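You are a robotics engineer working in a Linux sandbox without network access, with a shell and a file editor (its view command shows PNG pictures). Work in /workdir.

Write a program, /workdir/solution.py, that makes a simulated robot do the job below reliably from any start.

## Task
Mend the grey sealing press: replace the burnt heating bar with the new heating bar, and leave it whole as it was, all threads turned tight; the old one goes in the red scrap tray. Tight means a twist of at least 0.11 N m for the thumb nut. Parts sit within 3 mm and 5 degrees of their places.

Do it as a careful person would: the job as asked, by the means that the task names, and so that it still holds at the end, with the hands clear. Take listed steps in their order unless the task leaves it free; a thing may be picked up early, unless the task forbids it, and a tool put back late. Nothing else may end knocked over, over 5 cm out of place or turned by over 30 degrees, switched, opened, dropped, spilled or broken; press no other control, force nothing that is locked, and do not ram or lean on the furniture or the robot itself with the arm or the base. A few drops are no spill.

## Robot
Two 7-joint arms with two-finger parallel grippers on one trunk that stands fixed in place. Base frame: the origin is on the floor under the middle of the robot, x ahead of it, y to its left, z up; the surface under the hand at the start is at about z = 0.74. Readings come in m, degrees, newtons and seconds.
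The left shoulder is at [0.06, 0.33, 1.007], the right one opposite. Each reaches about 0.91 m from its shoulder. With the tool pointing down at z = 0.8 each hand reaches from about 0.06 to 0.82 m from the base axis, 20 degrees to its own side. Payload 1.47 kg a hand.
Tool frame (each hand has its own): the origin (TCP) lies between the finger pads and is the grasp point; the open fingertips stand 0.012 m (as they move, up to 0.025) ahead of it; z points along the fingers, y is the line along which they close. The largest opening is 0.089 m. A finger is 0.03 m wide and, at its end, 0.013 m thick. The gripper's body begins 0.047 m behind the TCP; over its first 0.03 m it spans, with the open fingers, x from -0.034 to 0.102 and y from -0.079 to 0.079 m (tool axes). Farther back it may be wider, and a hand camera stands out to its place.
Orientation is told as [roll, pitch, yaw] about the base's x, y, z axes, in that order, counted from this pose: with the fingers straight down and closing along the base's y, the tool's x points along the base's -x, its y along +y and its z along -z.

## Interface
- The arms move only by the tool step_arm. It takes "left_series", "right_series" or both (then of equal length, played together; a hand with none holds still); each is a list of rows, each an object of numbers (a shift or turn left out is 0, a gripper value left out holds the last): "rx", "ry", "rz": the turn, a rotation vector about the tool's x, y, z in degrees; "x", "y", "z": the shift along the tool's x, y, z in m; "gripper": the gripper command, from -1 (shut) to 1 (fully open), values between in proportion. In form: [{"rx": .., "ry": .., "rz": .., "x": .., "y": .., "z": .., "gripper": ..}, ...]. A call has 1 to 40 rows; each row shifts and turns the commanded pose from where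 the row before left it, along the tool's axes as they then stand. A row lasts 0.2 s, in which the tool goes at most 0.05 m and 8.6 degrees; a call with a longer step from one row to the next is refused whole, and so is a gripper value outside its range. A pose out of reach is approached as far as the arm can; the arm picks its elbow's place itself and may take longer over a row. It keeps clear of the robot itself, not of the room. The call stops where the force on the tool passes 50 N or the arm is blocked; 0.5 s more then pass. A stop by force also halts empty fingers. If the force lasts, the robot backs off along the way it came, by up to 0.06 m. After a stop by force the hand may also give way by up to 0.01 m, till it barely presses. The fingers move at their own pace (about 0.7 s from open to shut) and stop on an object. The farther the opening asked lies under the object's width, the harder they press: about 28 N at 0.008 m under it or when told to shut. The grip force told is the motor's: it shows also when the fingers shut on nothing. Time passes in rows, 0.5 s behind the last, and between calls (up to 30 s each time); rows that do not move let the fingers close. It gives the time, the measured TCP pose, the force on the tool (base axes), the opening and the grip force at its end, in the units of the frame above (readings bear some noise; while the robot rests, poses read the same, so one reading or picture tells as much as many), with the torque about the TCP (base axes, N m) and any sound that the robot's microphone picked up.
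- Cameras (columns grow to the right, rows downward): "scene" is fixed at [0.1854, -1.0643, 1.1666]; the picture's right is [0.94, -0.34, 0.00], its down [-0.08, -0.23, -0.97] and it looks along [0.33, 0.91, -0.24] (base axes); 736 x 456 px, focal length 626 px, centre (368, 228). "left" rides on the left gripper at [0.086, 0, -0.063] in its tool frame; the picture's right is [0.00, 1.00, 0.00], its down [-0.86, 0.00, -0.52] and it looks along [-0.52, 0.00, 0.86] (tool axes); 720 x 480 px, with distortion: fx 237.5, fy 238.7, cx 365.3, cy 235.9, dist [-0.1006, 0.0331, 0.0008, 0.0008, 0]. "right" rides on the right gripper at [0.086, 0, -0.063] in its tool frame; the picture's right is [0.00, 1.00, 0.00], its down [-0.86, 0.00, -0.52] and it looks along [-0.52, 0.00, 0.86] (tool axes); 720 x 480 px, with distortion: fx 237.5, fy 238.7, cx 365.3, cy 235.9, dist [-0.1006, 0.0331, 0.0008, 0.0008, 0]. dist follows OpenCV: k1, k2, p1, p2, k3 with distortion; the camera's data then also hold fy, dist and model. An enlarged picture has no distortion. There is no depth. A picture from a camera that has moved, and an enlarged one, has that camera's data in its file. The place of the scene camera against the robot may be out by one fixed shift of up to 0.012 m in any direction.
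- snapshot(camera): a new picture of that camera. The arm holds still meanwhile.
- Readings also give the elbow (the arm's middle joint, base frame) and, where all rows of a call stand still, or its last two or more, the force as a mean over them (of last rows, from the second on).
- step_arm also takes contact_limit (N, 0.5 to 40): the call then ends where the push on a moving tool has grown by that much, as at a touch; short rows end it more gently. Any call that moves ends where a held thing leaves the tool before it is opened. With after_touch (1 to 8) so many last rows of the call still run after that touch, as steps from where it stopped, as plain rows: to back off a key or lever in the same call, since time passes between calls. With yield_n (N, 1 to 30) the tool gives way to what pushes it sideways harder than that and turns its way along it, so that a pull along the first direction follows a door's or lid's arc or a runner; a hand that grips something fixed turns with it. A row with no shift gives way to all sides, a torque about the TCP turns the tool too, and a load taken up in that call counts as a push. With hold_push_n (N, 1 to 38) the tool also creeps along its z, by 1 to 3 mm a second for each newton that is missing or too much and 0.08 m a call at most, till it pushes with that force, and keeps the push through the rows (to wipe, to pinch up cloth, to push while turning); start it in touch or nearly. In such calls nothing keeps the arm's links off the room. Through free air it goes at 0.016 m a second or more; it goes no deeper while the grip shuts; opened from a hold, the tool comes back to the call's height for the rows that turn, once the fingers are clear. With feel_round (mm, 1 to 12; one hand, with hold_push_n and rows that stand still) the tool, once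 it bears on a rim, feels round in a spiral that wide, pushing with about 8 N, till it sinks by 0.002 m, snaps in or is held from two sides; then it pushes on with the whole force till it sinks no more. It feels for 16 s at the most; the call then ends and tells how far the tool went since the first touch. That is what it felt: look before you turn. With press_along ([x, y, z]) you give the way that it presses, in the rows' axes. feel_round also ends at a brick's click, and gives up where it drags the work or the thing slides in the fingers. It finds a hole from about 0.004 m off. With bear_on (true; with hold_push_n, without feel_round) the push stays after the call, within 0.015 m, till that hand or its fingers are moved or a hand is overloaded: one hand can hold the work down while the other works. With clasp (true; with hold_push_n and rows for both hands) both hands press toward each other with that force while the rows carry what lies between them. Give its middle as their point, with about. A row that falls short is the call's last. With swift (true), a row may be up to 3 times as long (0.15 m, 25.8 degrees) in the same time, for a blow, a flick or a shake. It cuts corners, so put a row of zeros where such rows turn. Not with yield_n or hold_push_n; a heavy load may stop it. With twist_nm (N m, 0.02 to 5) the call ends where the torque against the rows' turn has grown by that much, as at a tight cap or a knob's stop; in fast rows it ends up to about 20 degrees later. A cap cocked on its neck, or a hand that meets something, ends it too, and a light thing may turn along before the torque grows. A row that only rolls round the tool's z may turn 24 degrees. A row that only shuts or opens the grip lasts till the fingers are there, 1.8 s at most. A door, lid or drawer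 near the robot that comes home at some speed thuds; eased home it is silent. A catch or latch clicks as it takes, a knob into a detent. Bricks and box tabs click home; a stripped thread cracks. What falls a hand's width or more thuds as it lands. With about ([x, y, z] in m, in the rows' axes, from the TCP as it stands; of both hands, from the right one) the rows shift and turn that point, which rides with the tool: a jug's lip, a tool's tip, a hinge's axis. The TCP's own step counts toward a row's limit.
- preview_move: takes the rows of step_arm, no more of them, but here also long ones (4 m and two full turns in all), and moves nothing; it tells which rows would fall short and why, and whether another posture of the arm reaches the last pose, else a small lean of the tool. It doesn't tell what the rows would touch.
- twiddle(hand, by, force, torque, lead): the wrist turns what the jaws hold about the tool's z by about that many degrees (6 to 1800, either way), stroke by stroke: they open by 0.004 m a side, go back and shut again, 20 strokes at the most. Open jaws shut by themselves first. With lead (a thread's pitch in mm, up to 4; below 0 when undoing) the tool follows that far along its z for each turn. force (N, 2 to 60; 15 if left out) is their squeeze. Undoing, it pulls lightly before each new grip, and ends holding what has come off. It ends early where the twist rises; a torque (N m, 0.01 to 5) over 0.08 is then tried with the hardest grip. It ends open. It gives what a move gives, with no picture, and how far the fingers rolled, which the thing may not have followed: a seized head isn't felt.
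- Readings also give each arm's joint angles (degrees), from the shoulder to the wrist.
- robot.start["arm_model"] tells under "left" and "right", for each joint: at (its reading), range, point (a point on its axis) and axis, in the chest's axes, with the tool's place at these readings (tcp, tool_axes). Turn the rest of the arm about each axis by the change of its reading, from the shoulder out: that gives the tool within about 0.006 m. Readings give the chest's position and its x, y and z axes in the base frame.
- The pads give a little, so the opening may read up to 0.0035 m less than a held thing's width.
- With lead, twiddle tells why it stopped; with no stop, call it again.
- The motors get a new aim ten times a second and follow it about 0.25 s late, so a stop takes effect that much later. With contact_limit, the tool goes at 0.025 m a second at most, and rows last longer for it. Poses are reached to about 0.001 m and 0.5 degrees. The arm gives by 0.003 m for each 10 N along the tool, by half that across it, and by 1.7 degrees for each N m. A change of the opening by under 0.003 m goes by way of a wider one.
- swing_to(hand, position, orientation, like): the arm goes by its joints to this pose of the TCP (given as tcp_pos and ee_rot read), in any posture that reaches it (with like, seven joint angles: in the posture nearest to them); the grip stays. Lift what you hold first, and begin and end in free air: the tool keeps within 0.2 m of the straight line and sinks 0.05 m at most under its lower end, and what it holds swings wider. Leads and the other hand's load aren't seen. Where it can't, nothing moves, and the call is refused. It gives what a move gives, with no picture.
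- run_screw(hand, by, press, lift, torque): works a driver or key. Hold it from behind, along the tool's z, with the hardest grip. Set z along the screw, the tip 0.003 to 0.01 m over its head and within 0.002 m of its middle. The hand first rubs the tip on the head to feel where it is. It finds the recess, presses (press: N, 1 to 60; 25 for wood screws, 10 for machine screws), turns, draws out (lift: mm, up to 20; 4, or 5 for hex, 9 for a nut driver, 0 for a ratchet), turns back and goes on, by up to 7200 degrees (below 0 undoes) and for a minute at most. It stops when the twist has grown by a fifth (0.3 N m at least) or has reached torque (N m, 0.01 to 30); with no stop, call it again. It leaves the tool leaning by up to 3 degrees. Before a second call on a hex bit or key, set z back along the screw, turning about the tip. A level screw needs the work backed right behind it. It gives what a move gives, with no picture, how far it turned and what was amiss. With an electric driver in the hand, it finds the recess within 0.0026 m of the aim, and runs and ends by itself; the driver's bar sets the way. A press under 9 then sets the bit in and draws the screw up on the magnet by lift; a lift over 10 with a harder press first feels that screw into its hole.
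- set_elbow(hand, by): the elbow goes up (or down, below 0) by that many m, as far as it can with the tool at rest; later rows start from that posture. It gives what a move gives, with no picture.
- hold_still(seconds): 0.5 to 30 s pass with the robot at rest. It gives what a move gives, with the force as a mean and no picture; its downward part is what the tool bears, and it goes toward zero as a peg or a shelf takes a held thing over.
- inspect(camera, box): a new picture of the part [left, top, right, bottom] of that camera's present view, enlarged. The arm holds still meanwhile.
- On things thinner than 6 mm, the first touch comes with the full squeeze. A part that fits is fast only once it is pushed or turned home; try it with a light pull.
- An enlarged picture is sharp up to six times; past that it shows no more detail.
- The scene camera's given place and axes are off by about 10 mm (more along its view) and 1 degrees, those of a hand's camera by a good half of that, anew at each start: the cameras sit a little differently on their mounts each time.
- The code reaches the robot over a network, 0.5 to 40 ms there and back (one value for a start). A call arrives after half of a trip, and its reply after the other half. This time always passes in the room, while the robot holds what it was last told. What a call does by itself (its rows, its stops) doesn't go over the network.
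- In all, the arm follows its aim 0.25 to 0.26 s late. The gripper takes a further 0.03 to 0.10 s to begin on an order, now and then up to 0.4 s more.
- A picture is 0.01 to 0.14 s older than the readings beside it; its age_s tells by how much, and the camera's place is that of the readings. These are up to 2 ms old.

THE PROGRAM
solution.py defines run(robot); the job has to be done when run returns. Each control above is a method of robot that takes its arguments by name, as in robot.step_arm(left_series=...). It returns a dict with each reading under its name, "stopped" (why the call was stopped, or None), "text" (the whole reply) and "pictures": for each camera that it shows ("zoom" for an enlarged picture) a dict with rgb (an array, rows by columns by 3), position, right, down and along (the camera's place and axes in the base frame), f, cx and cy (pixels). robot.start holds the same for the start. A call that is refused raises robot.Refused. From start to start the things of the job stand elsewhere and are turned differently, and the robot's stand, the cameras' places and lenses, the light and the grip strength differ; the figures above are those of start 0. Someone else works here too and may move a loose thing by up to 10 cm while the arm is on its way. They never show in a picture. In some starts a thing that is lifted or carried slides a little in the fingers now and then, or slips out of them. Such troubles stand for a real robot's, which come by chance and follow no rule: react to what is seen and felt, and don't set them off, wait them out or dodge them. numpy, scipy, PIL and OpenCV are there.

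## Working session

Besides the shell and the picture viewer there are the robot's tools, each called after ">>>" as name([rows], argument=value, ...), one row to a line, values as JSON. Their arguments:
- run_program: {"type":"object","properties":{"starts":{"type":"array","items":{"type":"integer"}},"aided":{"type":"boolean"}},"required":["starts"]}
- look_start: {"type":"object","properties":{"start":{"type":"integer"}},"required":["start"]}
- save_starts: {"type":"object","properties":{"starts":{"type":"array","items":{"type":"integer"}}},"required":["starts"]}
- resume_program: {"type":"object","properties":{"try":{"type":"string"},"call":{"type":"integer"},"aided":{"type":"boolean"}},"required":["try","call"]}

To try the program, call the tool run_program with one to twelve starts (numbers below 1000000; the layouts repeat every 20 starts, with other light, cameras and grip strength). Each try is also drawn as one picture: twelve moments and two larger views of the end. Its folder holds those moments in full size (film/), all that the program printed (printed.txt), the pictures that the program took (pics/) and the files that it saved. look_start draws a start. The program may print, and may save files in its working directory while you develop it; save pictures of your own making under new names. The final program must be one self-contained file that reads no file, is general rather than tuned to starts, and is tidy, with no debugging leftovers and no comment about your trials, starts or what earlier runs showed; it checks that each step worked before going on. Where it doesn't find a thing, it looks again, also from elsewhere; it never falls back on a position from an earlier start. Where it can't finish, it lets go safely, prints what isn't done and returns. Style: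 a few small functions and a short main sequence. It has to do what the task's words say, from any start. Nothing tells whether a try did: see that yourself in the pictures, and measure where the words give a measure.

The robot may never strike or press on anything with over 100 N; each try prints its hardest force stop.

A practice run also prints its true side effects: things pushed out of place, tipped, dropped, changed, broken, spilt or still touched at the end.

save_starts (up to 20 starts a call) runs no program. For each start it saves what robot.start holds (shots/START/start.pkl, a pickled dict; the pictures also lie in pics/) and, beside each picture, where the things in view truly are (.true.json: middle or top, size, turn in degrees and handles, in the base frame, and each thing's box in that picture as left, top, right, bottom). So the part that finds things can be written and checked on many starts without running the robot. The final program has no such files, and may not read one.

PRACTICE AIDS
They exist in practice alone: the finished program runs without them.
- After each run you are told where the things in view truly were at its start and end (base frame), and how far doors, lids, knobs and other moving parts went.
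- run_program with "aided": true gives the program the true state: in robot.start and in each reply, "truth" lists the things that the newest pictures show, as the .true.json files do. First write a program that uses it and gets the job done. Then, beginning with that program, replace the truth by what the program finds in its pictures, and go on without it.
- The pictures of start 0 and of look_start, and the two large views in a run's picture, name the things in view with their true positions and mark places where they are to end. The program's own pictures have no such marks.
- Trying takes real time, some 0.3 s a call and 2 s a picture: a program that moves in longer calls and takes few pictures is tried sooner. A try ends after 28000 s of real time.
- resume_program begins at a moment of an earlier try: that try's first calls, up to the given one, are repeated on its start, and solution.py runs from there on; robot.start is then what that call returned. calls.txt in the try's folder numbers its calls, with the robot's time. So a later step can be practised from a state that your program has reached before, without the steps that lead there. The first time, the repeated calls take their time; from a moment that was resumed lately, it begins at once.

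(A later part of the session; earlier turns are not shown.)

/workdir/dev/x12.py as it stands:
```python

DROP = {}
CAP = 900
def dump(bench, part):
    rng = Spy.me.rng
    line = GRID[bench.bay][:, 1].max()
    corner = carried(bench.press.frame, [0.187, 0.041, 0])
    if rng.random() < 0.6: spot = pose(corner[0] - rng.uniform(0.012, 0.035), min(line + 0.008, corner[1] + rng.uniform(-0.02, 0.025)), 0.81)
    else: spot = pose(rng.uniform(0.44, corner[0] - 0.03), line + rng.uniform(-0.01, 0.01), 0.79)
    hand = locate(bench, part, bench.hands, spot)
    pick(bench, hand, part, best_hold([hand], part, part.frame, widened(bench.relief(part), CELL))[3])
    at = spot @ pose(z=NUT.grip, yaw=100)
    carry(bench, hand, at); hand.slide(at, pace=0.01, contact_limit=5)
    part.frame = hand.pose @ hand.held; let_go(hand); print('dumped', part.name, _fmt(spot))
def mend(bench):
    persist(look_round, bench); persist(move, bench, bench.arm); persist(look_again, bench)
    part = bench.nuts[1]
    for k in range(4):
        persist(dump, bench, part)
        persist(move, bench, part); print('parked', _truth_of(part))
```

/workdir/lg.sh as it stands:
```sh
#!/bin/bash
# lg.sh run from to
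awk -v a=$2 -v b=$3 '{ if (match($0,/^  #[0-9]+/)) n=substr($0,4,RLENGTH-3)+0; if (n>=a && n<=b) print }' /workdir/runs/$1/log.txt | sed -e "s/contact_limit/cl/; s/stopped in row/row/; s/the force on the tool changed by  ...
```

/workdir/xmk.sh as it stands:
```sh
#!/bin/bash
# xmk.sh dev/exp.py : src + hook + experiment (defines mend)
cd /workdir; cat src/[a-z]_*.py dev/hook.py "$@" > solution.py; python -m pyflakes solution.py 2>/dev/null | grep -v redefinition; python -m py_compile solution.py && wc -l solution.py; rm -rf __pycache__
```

```bash
cd /workdir; cat ev.sh; ./ev.sh 041_start452 0 2000 170 | tail -70
```

```text
#!/bin/bash
# ev.sh run from to [width]: events only
./lg.sh $1 $2 $3 ${4:-200} | grep -v '^ #[0-9]* t=' | grep -v "SWING\|^FIT [0-9]* [A-Z_]* flat\|STEP empty\|STEP choose" | sed -e 's/^FIT [0-9]* //; s/moved \[[^]]*\] //; s/press arm/arm/g; s/thumb nut/nut/g; s/heating bar/bar/g; s/cloth cover/cover/g; s/\[-*0\. -*0\. /[/g'
NUT loose [572.2 250.4 740.4] [0.3 -0.4 100.] agree [0.78] [([0.572, 0.25, 0.748], -88.0, 0), ([0.551, -0.059, 0.803], -106.0, 0)]
NUT loose [572.3 250.4 740.3] [0.2 -0.3 100.] agree [0.77] [([0.572, 0.25, 0.748], -88.0, 0), ([0.551, -0.059, 0.803], -106.0, 0)]
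NUT loose [572.2 250.4 740.5] [0.3 -0.3 100.] agree [0.78] [([0.572, 0.25, 0.748], -88.0, 0), ([0.551, -0.059, 0.803], -106.0, 0)]
STEP pick #270 t=463.6 ['left', 'nut [572.4 250.4 740.] [100.]', '[573.4 244.5 771.5] [100.]']
PRINT the left hand fell short: row 11 (left hand): force
STEP move #277 t=475.9 ['nut [572.4 250.4 740.] [100.]']
NUT loose [571.9 250.1 741.4] [0.2 -0.5 100.] agree [0.83] [([0.572, 0.25, 0.748], -88.0, 0), ([0.551, -0.059, 0.803], -106.0, 0)]
NUT loose [571.9 250.1 741.4] [0.2 -0.5 100.] agree [0.83] [([0.572, 0.25, 0.748], -88.0, 0), ([0.551, -0.059, 0.803], -106.0, 0)]
NUT loose [571.9 250.1 741.5] [0.2 -0.5 100.] agree [0.83] [([0.572, 0.25, 0.748], -88.0, 0), ([0.551, -0.059, 0.803], -106.0, 0)]
STEP rake #283 t=480.2 ['nut [572.2 250.3 740.] [100.]']
NUT loose [504.4 208. 740.] [100.] agree [0.0] [([0.575, 0.25, 0.748], -87.0, 0), ([0.551, -0.059, 0.803], -106.0, 0)]
NUT loose [506.4 212.3 740.] [100.] agree [0.0] [([0.575, 0.25, 0.748], -87.0, 0), ([0.551, -0.059, 0.803], -106.0, 0)]
NUT loose [501.1 220.6 740.1] [100.] agree [0.0] [([0.575, 0.25, 0.748], -87.0, 0), ([0.551, -0.059, 0.803], -106.0, 0)]
NUT loose [574.2 250.5 741.1] [0.2 -0.5 100.] agree [0.8] [([0.575, 0.25, 0.748], -87.0, 0), ([0.551, -0.059, 0.803], -106.0, 0)]
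NUT loose [574.2 250.5 741.1] [0.2 -0.5 100.] agree [0.8] [([0.575, 0.25, 0.748], -87.0, 0), ([0.551, -0.059, 0.803], -106.0, 0)]
NUT loose [574.2 250.5 741.1] [0.1 -0.5 100.] agree [0.81] [([0.575, 0.25, 0.748], -87.0, 0), ([0.551, -0.059, 0.803], -106.0, 0)]
STEP pick #305 t=533.8 ['left', 'nut [574.4 250.6 740.] [100.]', '[576.3 239.8 771.5] [100.]']
PRINT the left hand fell short: row 11 (left hand): force
STEP move #312 t=545.4 ['nut [574.4 250.6 740.] [100.]']
NUT loose [574.3 250.4 740.7] [0.2 -0.7 100.] agree [0.8] [([0.575, 0.25, 0.748], -87.0, 0), ([0.551, -0.059, 0.803], -106.0, 0)]
NUT loose [574.3 250.4 740.7] [0.2 -0.7 100.] agree [0.8] [([0.575, 0.25, 0.748], -87.0, 0), ([0.551, -0.059, 0.803], -106.0, 0)]
NUT loose [574.3 250.4 740.7] [0.2 -0.7 100.] agree [0.8] [([0.575, 0.25, 0.748], -87.0, 0), ([0.551, -0.059, 0.803], -106.0, 0)]
STEP rake #318 t=549.5 ['nut [574.4 250.4 740.] [100.]']
NUT loose [508.5 207.7 739.9] [100.] agree [0.0] [([0.575, 0.25, 0.748], -87.0, 0), ([0.551, -0.059, 0.803], -106.0, 0)]
NUT loose [502.7 207.3 740.4] [100.] agree [0.0] [([0.575, 0.25, 0.748], -87.0, 0), ([0.551, -0.059, 0.803], -106.0, 0)]
NUT loose [512.1 209.1 740.1] [100.] agree [0.0] [([0.575, 0.25, 0.748], -87.0, 0), ([0.551, -0.059, 0.803], -106.0, 0)]
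NUT loose [574.4 250.6 739.8] [0.1 -0.6 100.] agree [0.78] [([0.575, 0.25, 0.748], -87.0, 0), ([0.551, -0.059, 0.803], -106.0, 0)]
NUT loose [574.4 250.6 739.8] [0.1 -0.6 100.] agree [0.78] [([0.575, 0.25, 0.748], -87.0, 0), ([0.551, -0.059, 0.803], -106.0, 0)]
NUT loose [574.4 250.6 739.8] [0.1 -0.6 100.] agree [0.78] [([0.575, 0.25, 0.748], -87.0, 0), ([0.551, -0.059, 0.803], -106.0, 0)]
STEP pick #342 t=608.9 ['left', 'nut [574.4 250.4 740.] [100.]', '[574.4 250.4 771.5] [85.]']
PRINT the left hand fell short: row 11 (left hand): force
STEP move #349 t=620.3 ['nut [574.4 250.4 740.] [100.]']
NUT loose [574.3 250.4 740.2] [0.2 -0.5 100.] agree [0.8] [([0.575, 0.25, 0.748], -87.0, 0), ([0.551, -0.06, 0.803], -107.0, 0)]
NUT loose [574.3 250.4 740.3] [0.1 -0.5 100.] agree [0.8] [([0.575, 0.25, 0.748], -87.0, 0), ([0.551, -0.06, 0.803], -107.0, 0)]
NUT loose [574.3 250.4 740.2] [0.2 -0.5 100.] agree [0.8] [([0.575, 0.25, 0.748], -87.0, 0), ([0.551, -0.06, 0.803], -107.0, 0)]
STEP rake #355 t=624.5 ['nut [574.4 250.4 740.] [100.]']
NUT loose [506.3 206.6 740.] [100.] agree [0.0] [([0.575, 0.25, 0.748], -87.0, 0), ([0.551, -0.06, 0.803], -107.0, 0)]
NUT loose [510.9 206.8 740.3] [100.] agree [0.0] [([0.575, 0.25, 0.748], -87.0, 0), ([0.551, -0.06, 0.803], -107.0, 0)]
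NUT loose [509.8 210.5 739.9] [100.] agree [0.0] [([0.575, 0.25, 0.748], -87.0, 0), ([0.551, -0.06, 0.803], -107.0, 0)]
NUT loose [574.4 250.6 739.7] [0.1 -0.5 100.] agree [0.78] [([0.575, 0.25, 0.748], -87.0, 0), ([0.551, -0.06, 0.803], -107.0, 0)]
NUT loose [574.4 250.6 739.7] [0.1 -0.5 100.] agree [0.78] [([0.575, 0.25, 0.748], -87.0, 0), ([0.551, -0.06, 0.803], -107.0, 0)]
NUT loose [574.4 250.6 739.7] [0.1 -0.5 100.] agree [0.8] [([0.575, 0.25, 0.748], -87.0, 0), ([0.551, -0.06, 0.803], -107.0, 0)]
STEP pick #377 t=677.2 ['left', 'nut [574.4 250.4 740.] [100.]', '[581.5 242. 771.5] [130.]']
PRINT the fingers met something on their way; trying again
STEP move #387 t=694.9 ['nut [574.4 250.4 740.] [100.]']
NUT loose [574.3 250.6 740.4] [0.2 -0.5 100.] agree [0.8] [([0.575, 0.25, 0.748], -87.0, 0), ([0.551, -0.06, 0.803], -107.0, 0)]
NUT loose [574.3 250.6 740.4] [0.2 -0.6 100.] agree [0.8] [([0.575, 0.25, 0.748], -87.0, 0), ([0.551, -0.06, 0.803], -107.0, 0)]
NUT loose [574.3 250.6 740.4] [0.2 -0.5 100.] agree [0.8] [([0.575, 0.25, 0.748], -87.0, 0), ([0.551, -0.06, 0.803], -107.0, 0)]
STEP rake #393 t=700.7 ['nut [574.4 250.6 740.] [100.]']
NUT loose [508. 207.9 740.3] [100.] agree [0.0] [([0.577, 0.253, 0.748], -87.0, 0), ([0.551, -0.06, 0.803], -107.0, 0)]
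NUT loose [510.6 208.8 739.9] [100.] agree [0.0] [([0.577, 0.253, 0.748], -87.0, 0), ([0.551, -0.06, 0.803], -107.0, 0)]
NUT loose [513.9 215.9 740.] [100.] agree [0.0] [([0.577, 0.253, 0.748], -87.0, 0), ([0.551, -0.06, 0.803], -107.0, 0)]
NUT loose [576.6 253.3 740.2] [0.3 -0.3 100.] agree [0.83] [([0.577, 0.253, 0.748], -87.0, 0), ([0.551, -0.06, 0.803], -107.0, 0)]
NUT loose [576.6 253.3 740.2] [0.3 -0.3 100.] agree [0.83] [([0.577, 0.253, 0.748], -87.0, 0), ([0.551, -0.06, 0.803], -107.0, 0)]
NUT loose [576.6 253.3 740.2] [0.3 -0.3 100.] agree [0.81] [([0.577, 0.253, 0.748], -87.0, 0), ([0.551, -0.06, 0.803], -107.0, 0)]
STEP pick #417 t=762.6 ['left', 'nut [576.7 253.3 740.] [100.]', '[578.6 242.5 771.5] [100.]']
PRINT the left hand fell short: row 11 (left hand): force
STEP move #424 t=774.5 ['nut [576.7 253.3 740.] [100.]']
NUT loose [576.7 253.5 740.3] [0.5 -0.4 100.] agree [0.88] [([0.577, 0.253, 0.748], -87.0, 0), ([0.551, -0.06, 0.803], -107.0, 0)]
NUT loose [576.7 253.5 740.3] [0.5 -0.4 100.] agree [0.88] [([0.577, 0.253, 0.748], -87.0, 0), ([0.551, -0.06, 0.803], -107.0, 0)]
NUT loose [576.7 253.5 740.3] [0.6 -0.5 100.] agree [0.88] [([0.577, 0.253, 0.748], -87.0, 0), ([0.551, -0.06, 0.803], -107.0, 0)]
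STEP rake #430 t=778.6 ['nut [576.9 253.5 740.] [100.]']
NUT loose [511.7 211.4 740.1] [100.] agree [0.0] [([0.577, 0.253, 0.748], -87.0, 0), ([0.551, -0.06, 0.803], -107.0, 0)]
NUT loose [511.2 209.7 740.1] [100.] agree [0.0] [([0.577, 0.253, 0.748], -87.0, 0), ([0.551, -0.06, 0.803], -107.0, 0)]
NUT loose [511.4 209.7 740.] [100.] agree [0.0] [([0.577, 0.253, 0.748], -87.0, 0), ([0.551, -0.06, 0.803], -107.0, 0)]
NUT loose [576.4 253.2 741.1] [0.4 -0.2 100.] agree [0.84] [([0.577, 0.253, 0.748], -87.0, 0), ([0.551, -0.06, 0.803], -107.0, 0)]
NUT loose [576.4 253.2 741.1] [0.4 -0.2 100.] agree [0.84] [([0.577, 0.253, 0.748], -87.0, 0), ([0.551, -0.06, 0.803], -107.0, 0)]
NUT loose [576.4 253.2 741.] [0.4 -0.1 100.] agree [0.84] [([0.577, 0.253, 0.748], -87.0, 0), ([0.551, -0.06, 0.803], -107.0, 0)]
STEP pick #452 t=831.9 ['left', 'nut [576.7 253.4 740.] [100.]', '[579.2 248. 771.5] [115.]']
PRINT The press is not mended: the fingers met something on their way.
```

View /workdir/runs/041_start452/film.png

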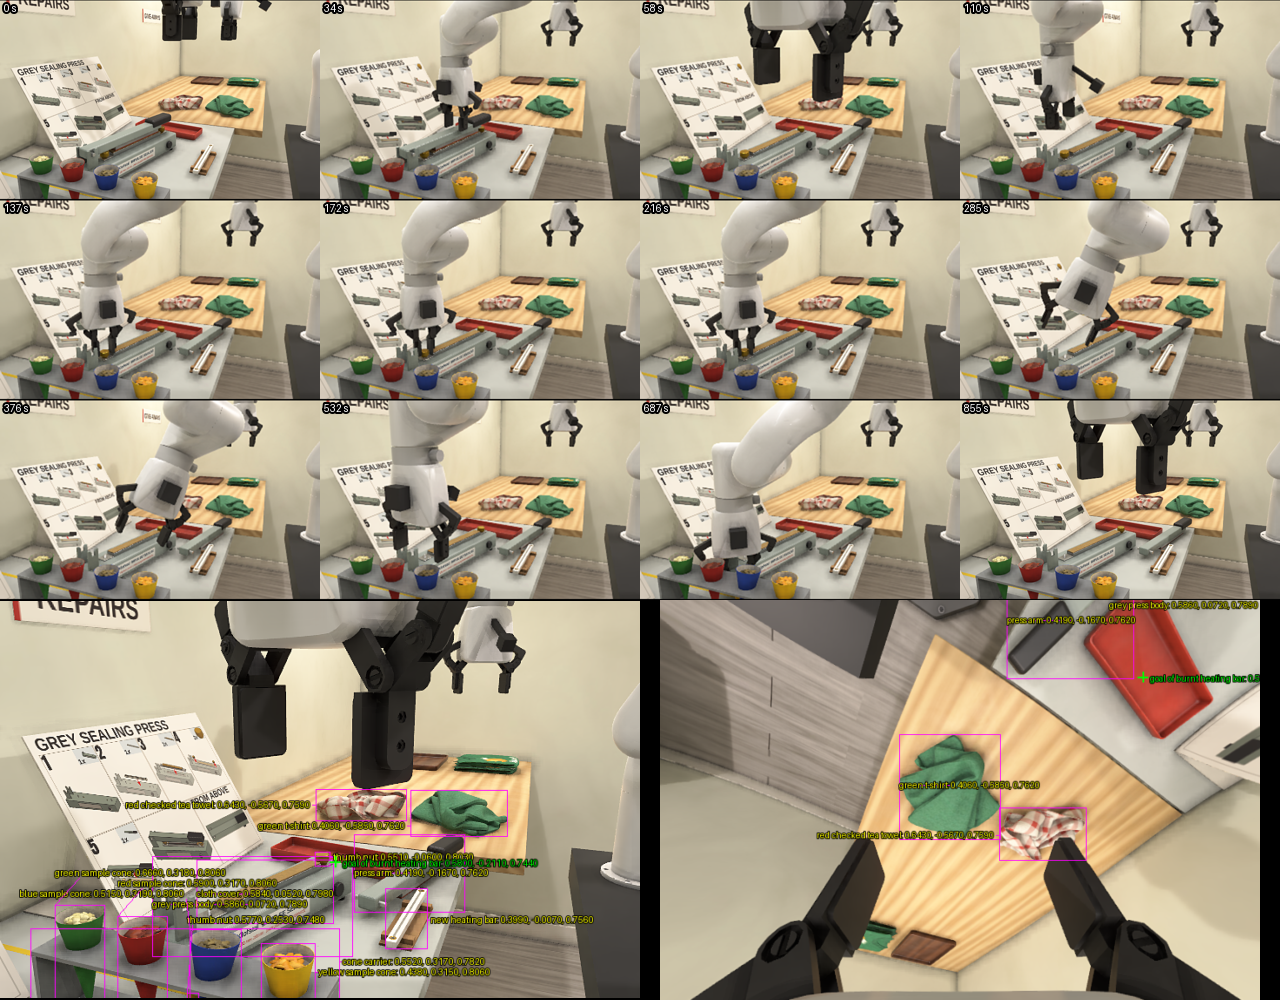

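```bash
cd /workdir; ./xmk.sh dev/x12.py
```

```text
1534 solution.py
```

>>> run_program(starts=[452,455,460,472], aided=true)

```text
start 452: the program ran to its end; ended at 1119 s after 730 calls; force stops 1, the hardest at 50 N; side effects: none; picture: runs/042_start452/film.png
truly, at the start (base frame, m): grey press body middle [0.586, 0.072, 0.789], turned -107.0 degrees; new heating bar middle [0.399, -0.007, 0.756], turned -92.0 degrees; cloth cover middle [0.584, 0.051, 0.798], turned -107.0 degrees; press arm middle [0.588, 0.066, 0.827], turned -107.0 degrees; thumb nut middle [0.617, 0.162, 0.803], turned -107.0 degrees; thumb nut middle [0.551, -0.06, 0.803], turned -107.0 degrees; scrap tray top [0.58, -0.211, 0.744], turned 172.0 degrees; yellow sample cone middle [0.437, 0.315, 0.806], turned -90.0 degrees; blue sample cone middle [0.513, 0.315, 0.806], turned -90.0 degrees; red sample cone middle [0.589, 0.315, 0.806], turned -90.0 degrees; cone carrier middle [0.551, 0.315, 0.782], turned -90.0 degrees; card rest middle [0.399, -0.007, 0.746], turned -92.0 degrees; green sample cone middle [0.665, 0.315, 0.806], turned -90.0 degrees; toothpick pot middle [0.426, 0.47, 0.769], turned -90.0 degrees; red scrap tray middle [0.58, -0.211, 0.751], turned 172.0 degrees
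truly, at the end (base frame, m): grey press body middle [0.589, 0.071, 0.789], turned -108.0 degrees; new heating bar middle [0.399, -0.007, 0.756], turned -92.0 degrees; cloth cover middle [0.587, 0.05, 0.798], turned -108.0 degrees; press arm middle [0.419, -0.165, 0.762], turned -105.0 degrees; thumb nut middle [0.582, 0.255, 0.751], turned -100.0 degrees; thumb nut middle [0.551, -0.06, 0.803], turned -108.0 degrees; scrap tray top [0.58, -0.211, 0.744], turned 172.0 degrees; yellow sample cone middle [0.437, 0.315, 0.806], turned -90.0 degrees; toothpick pot middle [0.426, 0.47, 0.769], turned -90.0 degrees; blue sample cone middle [0.513, 0.315, 0.806], turned -90.0 degrees; green t-shirt middle [0.406, -0.585, 0.762]; red sample cone middle [0.589, 0.315, 0.806], turned -90.0 degrees; cone carrier middle [0.551, 0.315, 0.782], turned -90.0 degrees; stand plinth middle [0.587, 0.53, 0.752], turned -90.0 degrees; green sample cone middle [0.665, 0.315, 0.806], turned -90.0 degrees; red checked tea towel middle [0.643, -0.567, 0.759]
[#159] dumped thumb nut [564.  246.5 810. ] [0. 0. 0.]
[#197] the left hand fell short: stopped in row 11 (left hand): the force on the tool changed by as much as was asked; the commanded pose now lies on the row's line, as far along as the tool got; trying again
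[#232] the left hand fell short: stopped in row 11 (left hand): the force on the tool changed by as much as was asked; the commanded pose now lies on the row's line, as far along as the tool got; trying again
[#267] the left hand fell short: stopped in row 11 (left hand): the force on the tool changed by as much as was asked; the commanded pose now lies on the row's line, as far along as the tool got; trying again
[#334] parked [([0.517, 0.151, 0.748], -88.0, 0), ([0.551, -0.059, 0.803], -106.0, 0)]
[#353] dumped thumb nut [576.6 254.  810. ] [0. 0. 0.]
[#430] the left hand fell short: stopped in row 10 (left hand): the force on the tool changed by as much as was asked; the commanded pose now lies on the row's line, as far along as the tool got; trying again
[#486] the left hand fell short: stopped in row 7 (left hand): the force on the tool changed by as much as was asked; the commanded pose now lies on the row's line, as far along as the tool got; trying again
[#508] the left hand fell short: stopped in row 9 (left hand): the force on the tool changed by as much as was asked; the commanded pose now lies on the row's line, as far along as the tool got; trying again
[#530] the left hand fell short: stopped in row 11 (left hand): the force on the tool changed by as much as was asked; the commanded pose now lies on the row's line, as far along as the tool got; trying again
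[#577] the left hand fell short: stopped in row 11 (left hand): the force on the tool changed by as much as was asked; the commanded pose now lies on the row's line, as far along as the tool got; trying again
[#624] the left hand fell short: stopped in row 11 (left hand): the force on the tool changed by as much as was asked; the commanded pose now lies on the row's line, as far along as the tool got; trying again
[#671] the left hand fell short: stopped in row 10 (left hand): the force on the tool changed by as much as was asked; the commanded pose now lies on the row's line, as far along as the tool got; trying again
[#725] The press is not mended: the fingers met something on their way.

start 455: the program ran to its end; ended at 641 s after 422 calls; force stops 0; side effects: none; picture: runs/042_start455/film.png
truly, at the start (base frame, m): grey press body middle [0.535, 0.07, 0.789], turned -98.0 degrees; new heating bar middle [0.358, 0.16, 0.756], turned -80.0 degrees; cloth cover middle [0.536, 0.05, 0.798], turned -98.0 degrees; press arm middle [0.538, 0.065, 0.827], turned -98.0 degrees; thumb nut middle [0.553, 0.165, 0.803], turned -98.0 degrees; thumb nut middle [0.52, -0.065, 0.803], turned -98.0 degrees; scrap tray top [0.385, -0.085, 0.744], turned -87.0 degrees; red sample cone middle [0.539, 0.365, 0.806], turned -90.0 degrees; green sample cone middle [0.615, 0.365, 0.806], turned -90.0 degrees; blue sample cone middle [0.463, 0.365, 0.806], turned -90.0 degrees; cone carrier middle [0.501, 0.365, 0.782], turned -90.0 degrees; yellow sample cone middle [0.387, 0.365, 0.806], turned -90.0 degrees; red scrap tray middle [0.385, -0.085, 0.751], turned -87.0 degrees; toothpick pot middle [0.376, 0.52, 0.769], turned -90.0 degrees; stand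 plinth middle [0.537, 0.58, 0.752], turned -90.0 degrees; leaflet middle [0.759, -0.06, 0.873], turned -88.0 degrees
truly, at the end (base frame, m): grey press body middle [0.535, 0.071, 0.789], turned -98.0 degrees; new heating bar middle [0.358, 0.16, 0.756], turned -80.0 degrees; cloth cover middle [0.536, 0.05, 0.798], turned -98.0 degrees; press arm middle [0.522, -0.363, 0.762], turned -5.0 degrees; thumb nut middle [0.448, 0.151, 0.748], turned 80.0 degrees; thumb nut middle [0.52, -0.065, 0.803], turned -98.0 degrees; scrap tray top [0.385, -0.085, 0.744], turned -87.0 degrees; yellow sample cone middle [0.387, 0.365, 0.806], turned -90.0 degrees; blue sample cone middle [0.463, 0.365, 0.806], turned -90.0 degrees; toothpick pot middle [0.376, 0.52, 0.769], turned -90.0 degrees; red sample cone middle [0.539, 0.365, 0.806], turned -90.0 degrees; green t-shirt middle [0.356, -0.535, 0.762]; cone carrier middle [0.501, 0.365, 0.782], turned -90.0 degrees; green sample cone middle [0.615, 0.365, 0.806], turned -90.0 degrees; stand plinth middle [0.537, 0.58, 0.752], turned -90.0 degrees; red checked tea towel middle [0.593, -0.517, 0.759]
[#161] dumped thumb nut [502.5 228.1 810. ] [0. 0. 0.]
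[#229] parked [([0.44, 0.145, 0.748], 83.0, 0), ([0.52, -0.065, 0.803], -98.0, 0)]
[#247] dumped thumb nut [440.2 302.9 790. ] [0. 0. 0.]
[#302] parked [([0.448, 0.151, 0.748], 40.0, 0), ([0.52, -0.065, 0.803], -98.0, 0)]
[#322] dumped thumb nut [504.2 230.6 810. ] [0. 0. 0.]
[#360] parked [([0.449, 0.151, 0.748], 11.0, 0), ([0.52, -0.065, 0.803], -98.0, 0)]
[#380] dumped thumb nut [488.7 253.7 810. ] [0. 0. 0.]
[#418] parked [([0.448, 0.151, 0.748], 80.0, 0), ([0.52, -0.065, 0.803], -98.0, 0)]
[#418] The press is mended, and the burnt bar is in the scrap tray.

start 460: the program ran to its end; ended at 327 s after 229 calls; force stops 0; side effects: none; picture: runs/042_start460/film.png
truly, at the start (base frame, m): grey press body middle [0.619, 0.068, 0.789], turned -82.0 degrees; new heating bar middle [0.484, 0.02, 0.756], turned -79.0 degrees; cloth cover middle [0.626, 0.049, 0.798], turned -82.0 degrees; press arm middle [0.624, 0.064, 0.827], turned -82.0 degrees; thumb nut middle [0.609, 0.164, 0.803], turned -82.0 degrees; thumb nut middle [0.643, -0.066, 0.803], turned -82.0 degrees; scrap tray top [0.567, -0.23, 0.744], turned 178.0 degrees; yellow sample cone middle [0.437, 0.315, 0.806], turned -90.0 degrees; blue sample cone middle [0.513, 0.315, 0.806], turned -90.0 degrees; red sample cone middle [0.589, 0.315, 0.806], turned -90.0 degrees; cone carrier middle [0.551, 0.315, 0.782], turned -90.0 degrees; red scrap tray middle [0.567, -0.23, 0.751], turned 178.0 degrees; card rest middle [0.484, 0.02, 0.746], turned -79.0 degrees; green sample cone middle [0.665, 0.315, 0.806], turned -90.0 degrees; toothpick pot middle [0.426, 0.47, 0.769], turned -90.0 degrees
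truly, at the end (base frame, m): grey press body middle [0.619, 0.068, 0.789], turned -82.0 degrees; new heating bar middle [0.484, 0.02, 0.756], turned -79.0 degrees; cloth cover middle [0.626, 0.049, 0.798], turned -82.0 degrees; press arm middle [0.585, -0.411, 0.762], turned -5.0 degrees; thumb nut middle [0.443, 0.258, 0.751], turned 167.0 degrees; thumb nut middle [0.643, -0.065, 0.803], turned -82.0 degrees; scrap tray top [0.567, -0.23, 0.744], turned 178.0 degrees; yellow sample cone middle [0.439, 0.304, 0.806], turned -88.0 degrees; blue sample cone middle [0.515, 0.307, 0.806], turned -88.0 degrees; cone carrier middle [0.553, 0.309, 0.782], turned -88.0 degrees; red sample cone middle [0.591, 0.31, 0.806], turned -88.0 degrees; card rest middle [0.484, 0.02, 0.746], turned -79.0 degrees; green sample cone middle [0.667, 0.313, 0.806], turned -88.0 degrees; toothpick pot middle [0.426, 0.47, 0.769], turned -90.0 degrees; green t-shirt middle [0.406, -0.585, 0.762]; stand plinth middle [0.587, 0.53, 0.752], turned -90.0 degrees
[#159] dumped thumb nut [462.4 253.5 790. ] [0. 0. 0.]
[#208] the left hand fell short: out of reach; trying again
[#210] the left hand fell short: out of reach; trying again
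[#212] the left hand fell short: out of reach; trying again
[#214] the left hand fell short: out of reach; trying again
[#216] the left hand fell short: out of reach; trying again
[#218] the left hand fell short: out of reach; trying again
[#220] the left hand fell short: out of reach; trying again
[#221] The press is not mended: the left hand fell short: out of reach.
[#222] the left hand fell short: out of reach; trying again
[#223] the left hand fell short: out of reach; trying again
[#224] the left hand fell short: out of reach; trying again
[#225] the left hand fell short: out of reach; trying again
[#226] the left hand fell short: out of reach; trying again
[#227] the left hand fell short: out of reach; trying again
[#228] the left hand fell short: out of reach; trying again
[#229] The hands are not clear: the left hand fell short: out of reach.

start 472: the program ran to its end; ended at 997 s after 625 calls; force stops 0; side effects: none; picture: runs/042_start472/film.png
truly, at the start (base frame, m): grey press body middle [0.586, 0.072, 0.789], turned -107.0 degrees; new heating bar middle [0.399, -0.007, 0.756], turned -92.0 degrees; cloth cover middle [0.584, 0.051, 0.798], turned -107.0 degrees; press arm middle [0.588, 0.066, 0.827], turned -107.0 degrees; thumb nut middle [0.617, 0.162, 0.803], turned -107.0 degrees; thumb nut middle [0.551, -0.06, 0.803], turned -107.0 degrees; scrap tray top [0.58, -0.211, 0.744], turned 172.0 degrees; yellow sample cone middle [0.437, 0.315, 0.806], turned -90.0 degrees; blue sample cone middle [0.513, 0.315, 0.806], turned -90.0 degrees; red sample cone middle [0.589, 0.315, 0.806], turned -90.0 degrees; cone carrier middle [0.551, 0.315, 0.782], turned -90.0 degrees; red scrap tray middle [0.58, -0.211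, 0.751], turned 172.0 degrees; card rest middle [0.399, -0.007, 0.746], turned -92.0 degrees; green sample cone middle [0.665, 0.315, 0.806], turned -90.0 degrees; toothpick pot middle [0.426, 0.47, 0.769], turned -90.0 degrees
truly, at the end (base frame, m): grey press body middle [0.586, 0.072, 0.789], turned -107.0 degrees; new heating bar middle [0.399, -0.007, 0.756], turned -92.0 degrees; cloth cover middle [0.584, 0.051, 0.798], turned -107.0 degrees; press arm middle [0.572, -0.414, 0.762], turned 0.0 degrees; thumb nut middle [0.513, 0.139, 0.748], turned -126.0 degrees; thumb nut middle [0.551, -0.06, 0.803], turned -107.0 degrees; scrap tray top [0.58, -0.211, 0.744], turned 172.0 degrees; yellow sample cone middle [0.428, 0.29, 0.806], turned -88.0 degrees; toothpick pot middle [0.426, 0.47, 0.769], turned -90.0 degrees; blue sample cone middle [0.505, 0.29, 0.808], turned -87.0 degrees; green t-shirt middle [0.406, -0.585, 0.762]; red sample cone middle [0.58, 0.297, 0.806], turned -88.0 degrees; cone carrier middle [0.542, 0.295, 0.782], turned -88.0 degrees; stand plinth middle [0.587, 0.53, 0.752], turned -90.0 degrees; green sample cone middle [0.656, 0.3, 0.806], turned -88.0 degrees; red checked tea towel middle [0.643, -0.567, 0.759]
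[#163] dumped thumb nut [536.9 254.  790. ] [0. 0. 0.]
[#219] parked [([0.523, 0.145, 0.748], -41.0, 0), ([0.551, -0.06, 0.803], -107.0, 0)]
[#239] dumped thumb nut [569. 228. 810.] [0. 0. 0.]
[#298] parked [([0.522, 0.144, 0.748], -4.0, 0), ([0.551, -0.06, 0.803], -107.0, 0)]
[#317] dumped thumb nut [515.6 245.8 790. ] [0. 0. 0.]
[#450] parked [([0.516, 0.131, 0.748], -171.0, 0), ([0.551, -0.06, 0.803], -107.0, 0)]
[#469] dumped thumb nut [564.7 231.1 810. ] [0. 0. 0.]
[#621] parked [([0.513, 0.139, 0.748], -126.0, 0), ([0.551, -0.06, 0.803], -107.0, 0)]
[#621] The press is mended, and the burnt bar is in the scrap tray.
```

```bash
cd /workdir; ./lg.sh 042_start460 160 230 220 | grep -v "^FIT" | head -110
```

```text
 #160 t=241.8 l 3 p=[0.4176 0.3244 0.8996] r=[-0.3 0.3 78.8] F=[-1.5 0.5 0.2] Tz=0.01 w=0.0888 q=[-0.8 -16.6 1.5] 
 #163 t=243.8 l 2 p=[0.4756 0.3116 0.901] r=[0.3 0. 79.1] F=[0.9 0.6 0.3] Tz=0.03 w=0.0888 q=[-0.1 -5.1 2.6] 
 #166 t=247.9 l 12 p=[0.5191 0.2003 1.0809] r=[-0.1 -0.1 -0.1] F=[-0.5 -0.1 0.5] Tz=-0.01 w=0.0888 q=[10. -0.4 5.7] 
 #168 t=251.6 r 10 p=[0.5186 -0.1992 1.077] r=[0. 0. 0.1] F=[0.2 0. -0.2] Tz=0.04 w=0.0887 q=[-21.3 -0.5 37.] 
SEARCH thumb nut [28, 29] 0.83 None [440 268 740] 0 | 0.37 None [594 234 800] 0 | 0.36 None [596 234 795] 0
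 #172 t=255.5 r 10 p=[0.3595 -0.4522 1.0591] r=[0.2 0. -60.] F=[0. -0.4 0.4] Tz=0.03 w=0.0887 q=[-43.5 -32. 16.] 
 #173 t=258.6 l 13 p=[0.3927 0.3318 0.8983] r=[0.1 0. 80.] F=[1. 0.6 -0.5] Tz=0.02 w=0.0888 q=[-6.4 -21.6 6.] 
 #176 t=260.6 l 2 p=[0.4516 0.3245 0.8993] r=[0.2 -0.1 79.9] F=[0.6 -0.3 -0.3] Tz=0.02 w=0.0888 q=[-6.2 -9.6 6.9] 
SEARCH thumb nut [28, 29] 0.53 None [376 240 740] 0 | 0.37 None [594 234 800] 0 | 0.36 None [596 234 795] 0
 #179 t=263.6 l 4 p=[0.3279 0.3076 0.9016] r=[0. -0.1 79.9] F=[2. 0. 0.1] Tz=0.01 w=0.0888 q=[-3.3 -37.6 8.2] 
 #182 t=265.7 l 2 p=[0.3866 0.294 0.9014] r=[0. 0.2 79.9] F=[0.3 0.3 0.2] Tz=0.01 w=0.0888 q=[-3.6 -23.1 9.6] 
SEARCH thumb nut [28, 29] 0.75 90 [438 268 752] 0 | 0.68 180 [440 268 752] 0 | 0.57 90 [436 268 740] 0
STEP peer #184 t=266.7 ['left', 'thumb nut [464.1 256. 790.1] [0.2 0.2 99.5]', '[438. 268. 752.] [0. 0. 100.]']
 #185 t=268.8 l 2 p=[0.3879 0.3353 0.9306] r=[-0.2 0.3 80.] F=[-0.2 -0.4 -0.1] Tz=0.0 w=0.0888 q=[-6.1 -25.8 4.7] 
 #188 t=271.5 l 2 p=[0.4467 0.3239 0.9294] r=[-0.1 0.2 79.9] F=[0.5 -1.4 -0.5] Tz=-0.01 w=0.0888 q=[-5.6 -13.4 6.1] 
 #191 t=273.4 l 2 p=[0.5084 0.3138 0.9319] r=[0.1 -0.2 80.] F=[0.8 0. 0.4] Tz=0.02 w=0.0888 q=[-5. -1.7 7.] 
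HOME NUT/180 1.00 [439.1 272.6 748.7] [-0. -13. 91.] [34, 35, 36]
HOME NUT/180 1.00 [439. 273. 748.8] [0. 16.4 -91.6] [34, 35, 36]
HOME NUT/90 0.94 [439.8 269.9 741.3] [0. 2.3 105.2] [34, 35, 36]
HOME NUT/90 0.92 [441.1 274.5 742.] [0. 5.4 -127.5] [34, 35, 36]
PEER [439.1 272.6 740.] [0. 0. 91.] 180 [([0.439, 0.272, 0.752], 164.0, 153), ([0.643, -0.065, 0.803], -82.0, 0)]
 #194 t=277.3 l 4 p=[0.3875 0.3367 0.8996] r=[0.1 0.2 81.] F=[0.2 0.1 0.6] Tz=0.02 w=0.0888 q=[-7.7 -23. 6.4] 
 #197 t=279.3 l 2 p=[0.4454 0.3275 0.8986] r=[0.2 -0.2 81.] F=[0.4 0.2 -0.8] Tz=0.0 w=0.0888 q=[-7.5 -10.8 7.8] 
STEP rake #199 t=280.3 ['thumb nut lie 180 [439.1 272.6 740.] [0. 0. 91.]']
 #200 t=295.3 l 4 p=[0.433 0.2625 0.8995] r=[-24.9 -0.1 76.1] F=[0.3 -0.2 -0.2] Tz=0.04 w=0.0888 q=[3.5 -26. 8.6] 
 #201 t=296.7 l 1 g p=[0.4331 0.2625 0.8994] r=[-24.9 -0.1 76.1] F=[0.6 -0.5 -0.2] Tz=0.01 w=0.0001 q=[3.5 -26. 8.6] 
 #202 t=300.6 l 9 {'cl': 6} p=[0.4337 0.2621 0.8128] r=[-25.2 0.1 76.1] F=[-0.4 -0.5 0.6] Tz=-0.02 w=0.0001 q=[37.7 -5.8 -21.4] 
 #203 t=303.9 l 21 {'cl': 3} p=[0.4343 0.2609 0.7919] r=[-25. 0.1 76.1] F=[0.1 -1.1 0.8] Tz=0.01 w=0.0001 q=[108.9 -2.3 -100.] STOP row 14 (left hand): force
 #204 t=304.6 l 1 p=[0.4355 0.2607 0.791] r=[-24.9 -0.2 76.1] F=[-4.1 4. 14.6] Tz=0.06 w=0.0001 q=[119.3 -2.6 -108.3] 
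 #205 t=305.3 l 1 g p=[0.4355 0.2607 0.7909] r=[-24.8 -0.3 76.1] F=[-2.2 2.6 11.9] Tz=-0.01 w=0.0001 q=[119.4 -2.5 -108.3] 
 #206 t=308.4 l 13 {'cl': 10} p=[0.4341 0.2115 0.7888] r=[-25.1 -0.2 76.] F=[0.4 -0.7 0.6] Tz=0.0 w=0.0001 q=[172.7 -5.3 -142.5] 
 #207 t=309.1 l 1 g p=[0.4336 0.2115 0.7884] r=[-25.1 -0.2 75.9] F=[-0.1 0.1 -0.3] Tz=0.01 w=0.0001 q=[172.8 -5.4 -142.5] 
 #208 t=310.5 l 6 p=[0.4357 0.2126 0.8264] r=[-25.8 0.5 77.5] F=[-0.5 0.4 1.] Tz=0.02 w=0.0001 q=[126.8 -32.6 -88.7] ['left hand out of reach, approached as far as the arm can: row 3 (row 3: joint 7 at its end (1 is at t
PRINT the left hand fell short: out of reach; trying again
 #209 t=311.6 l 1 g p=[0.4357 0.2126 0.8264] r=[-25.8 0.5 77.5] F=[-0.5 -0.5 -0.3] Tz=-0.02 w=0.0248 q=[126.8 -32.6 -88.7] 
 #210 t=312.4 l 4 p=[0.4368 0.2128 0.8349] r=[-26.2 0.7 78.5] F=[0.5 0.3 -0.2] Tz=-0.03 w=0.0248 q=[125.3 -33.3 -86.5] ['left hand out of reach, approached as far as the arm can: row 1 (row 1: joint 7 at its end (1 is at
PRINT the left hand fell short: out of reach; trying again
 #211 t=313.3 l 1 g p=[0.4369 0.2128 0.8349] r=[-26.2 0.7 78.5] F=[0.3 -0.3 0.] Tz=0.01 w=0.0368 q=[125.3 -33.3 -86.5] 
 #212 t=314.0 l 4 p=[0.438 0.2129 0.8411] r=[-27.2 1. 79.5] F=[-1.4 -0.3 -1.1] Tz=0.01 w=0.0368 q=[123.2 -28.8 -84.7] ['left hand out of reach, approached as far as the arm can: row 1 (row 1: joint 7 at its end (1 is at 
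PRINT the left hand fell short: out of reach; trying again
 #213 t=314.9 l 1 g p=[0.438 0.2129 0.841] r=[-27.1 1. 79.5] F=[0.2 -0.3 0.1] Tz=-0.01 w=0.0485 q=[123.2 -28.8 -84.7] 
 #214 t=315.7 l 4 p=[0.4385 0.2135 0.8486] r=[-27. 1.2 79.9] F=[-0.8 0.2 0.1] Tz=0.03 w=0.0485 q=[125.3 -48.3 -82.6] ['left hand out of reach, approached as far as the arm can: row 1 (row 1: joint 7 at its end (1 is at t
PRINT the left hand fell short: out of reach; trying again
 #215 t=316.6 l 1 g p=[0.4385 0.2132 0.8488] r=[-27.1 1.2 79.9] F=[0.2 -0.1 -0.4] Tz=-0.01 w=0.0607 q=[125.3 -48.3 -82.5] 
 #216 t=317.3 l 4 p=[0.4382 0.2137 0.853] r=[-27.5 1.4 80.4] F=[-0.1 -0.9 0.3] Tz=0.01 w=0.0607 q=[124.7 -48.7 -81.5] ['left hand out of reach, approached as far as the arm can: row 1 (row 1: joint 7 at its end (1 is at 
PRINT the left hand fell short: out of reach; trying again
 #217 t=318.2 l 1 g p=[0.4383 0.2137 0.8529] r=[-27.5 1.4 80.4] F=[0.3 0. 0.8] Tz=0.0 w=0.073 q=[124.7 -48.7 -81.5] 
 #218 t=319.0 l 4 p=[0.4382 0.2136 0.855] r=[-27.5 1.4 80.4] F=[-0.3 -0.2 0.] Tz=0.0 w=0.073 q=[125.1 -51.4 -81.] ['left hand out of reach, approached as far as the arm can: row 1 (row 1: joint 7 at its end (1 is at the 
PRINT the left hand fell short: out of reach; trying again
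 #219 t=319.9 l 1 g p=[0.4382 0.2136 0.8551] r=[-27.5 1.4 80.7] F=[-0.4 -0.1 0.6] Tz=0.04 w=0.085 q=[125.2 -51.3 -81.1] 
 #220 t=320.6 l 4 p=[0.4378 0.2137 0.8576] r=[-27.5 1.4 80.7] F=[-0.1 -0.2 0.8] Tz=0.04 w=0.085 q=[125.2 -53. -80.5] ['left hand out of reach, approached as far as the arm can: row 1 (row 1: joint 7 at its end (1 is at t
PRINT the left hand fell short: out of reach; trying again
 #221 t=321.3 l 4 p=[0.438 0.214 0.8608] r=[-27.6 1.5 81.2] F=[0.2 -0.2 0.7] Tz=-0.01 w=0.085 q=[125.3 -53.7 -79.9] ['left hand out of reach, approached as far as the arm can: row 1 (row 1: joint 7 at its end (1 is at th
PRINT The press is not mended: the left hand fell short: out of reach.
 #222 t=322.0 l 2 p=[0.4363 0.2138 0.8687] r=[-28. 1.7 81.7] F=[-0.7 0.4 -0.3] Tz=0.0 w=0.085 q=[124.5 -53.4 -78.2] ['left hand out of reach, approached as far as the arm can: row 1 (row 1: joint 7 at its end (1 is at th
PRINT the left hand fell short: out of reach; trying again
 #223 t=322.7 l 2 p=[0.4366 0.2139 0.8705] r=[-28. 1.6 81.8] F=[0.1 0. 0.4] Tz=-0.02 w=0.085 q=[125.1 -55.7 -77.9] ['left hand out of reach, approached as far as the arm can: row 1 (row 1: joint 7 at its end (1 is at the
PRINT the left hand fell short: out of reach; trying again
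 #224 t=323.4 l 2 p=[0.4363 0.2138 0.8734] r=[-28. 1.6 82.3] F=[-0.4 -0.3 -0.4] Tz=0.0 w=0.085 q=[125.6 -57.1 -77.5] ['left hand out of reach, approached as far as the arm can: row 1 (row 1: joint 7 at its end (1 is at t
PRINT the left hand fell short: out of reach; trying again
 #225 t=324.2 l 2 p=[0.4362 0.2136 0.8754] r=[-28. 1.6 82.2] F=[-0.1 -0.1 -0.4] Tz=-0.02 w=0.085 q=[125.8 -58.3 -77.] ['left hand out of reach, approached as far as the arm can: row 1 (row 1: joint 7 at its end (1 is at 
PRINT the left hand fell short: out of reach; trying again
 #226 t=324.9 l 2 p=[0.436 0.2135 0.8778] r=[-28.4 1.8 82.7] F=[0.1 -0.1 -0.1] Tz=-0.01 w=0.085 q=[125.5 -58.1 -76.5] ['left hand out of reach, approached as far as the arm can: row 1 (row 1: joint 7 at its end (1 is at 
PRINT the left hand fell short: out of reach; trying again
 #227 t=325.6 l 2 p=[0.4357 0.2132 0.8805] r=[-28.4 1.8 82.7] F=[-0.5 0.1 -0.3] Tz=0.01 w=0.085 q=[125.6 -58.6 -76.] ['left hand out of reach, approached as far as the arm can: row 1 (row 1: joint 7 at its end (1 is at t
PRINT the left hand fell short: out of reach; trying again
 #228 t=326.3 l 2 p=[0.4347 0.2139 0.8813] r=[-28.4 1.8 82.7] F=[0.5 0.3 -0.1] Tz=0.03 w=0.085 q=[125.4 -58.6 -75.7] ['left hand out of reach, approached as far as the arm can: row 1 (row 1: joint 7 at its end (1 is at t
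PRINT the left hand fell short: out of reach; trying again
 #229 t=327.0 l 2 p=[0.4347 0.2139 0.8842] r=[-28.3 1.7 83.2] F=[0. 0.2 0.2] Tz=0.0 w=0.085 q=[126.4 -61.1 -75.3] ['left hand out of reach, approached as far as the arm can: row 1 (row 1: joint 7 at its end (1 is at the 
PRINT The hands are not clear: the left hand fell short: out of reach.
```

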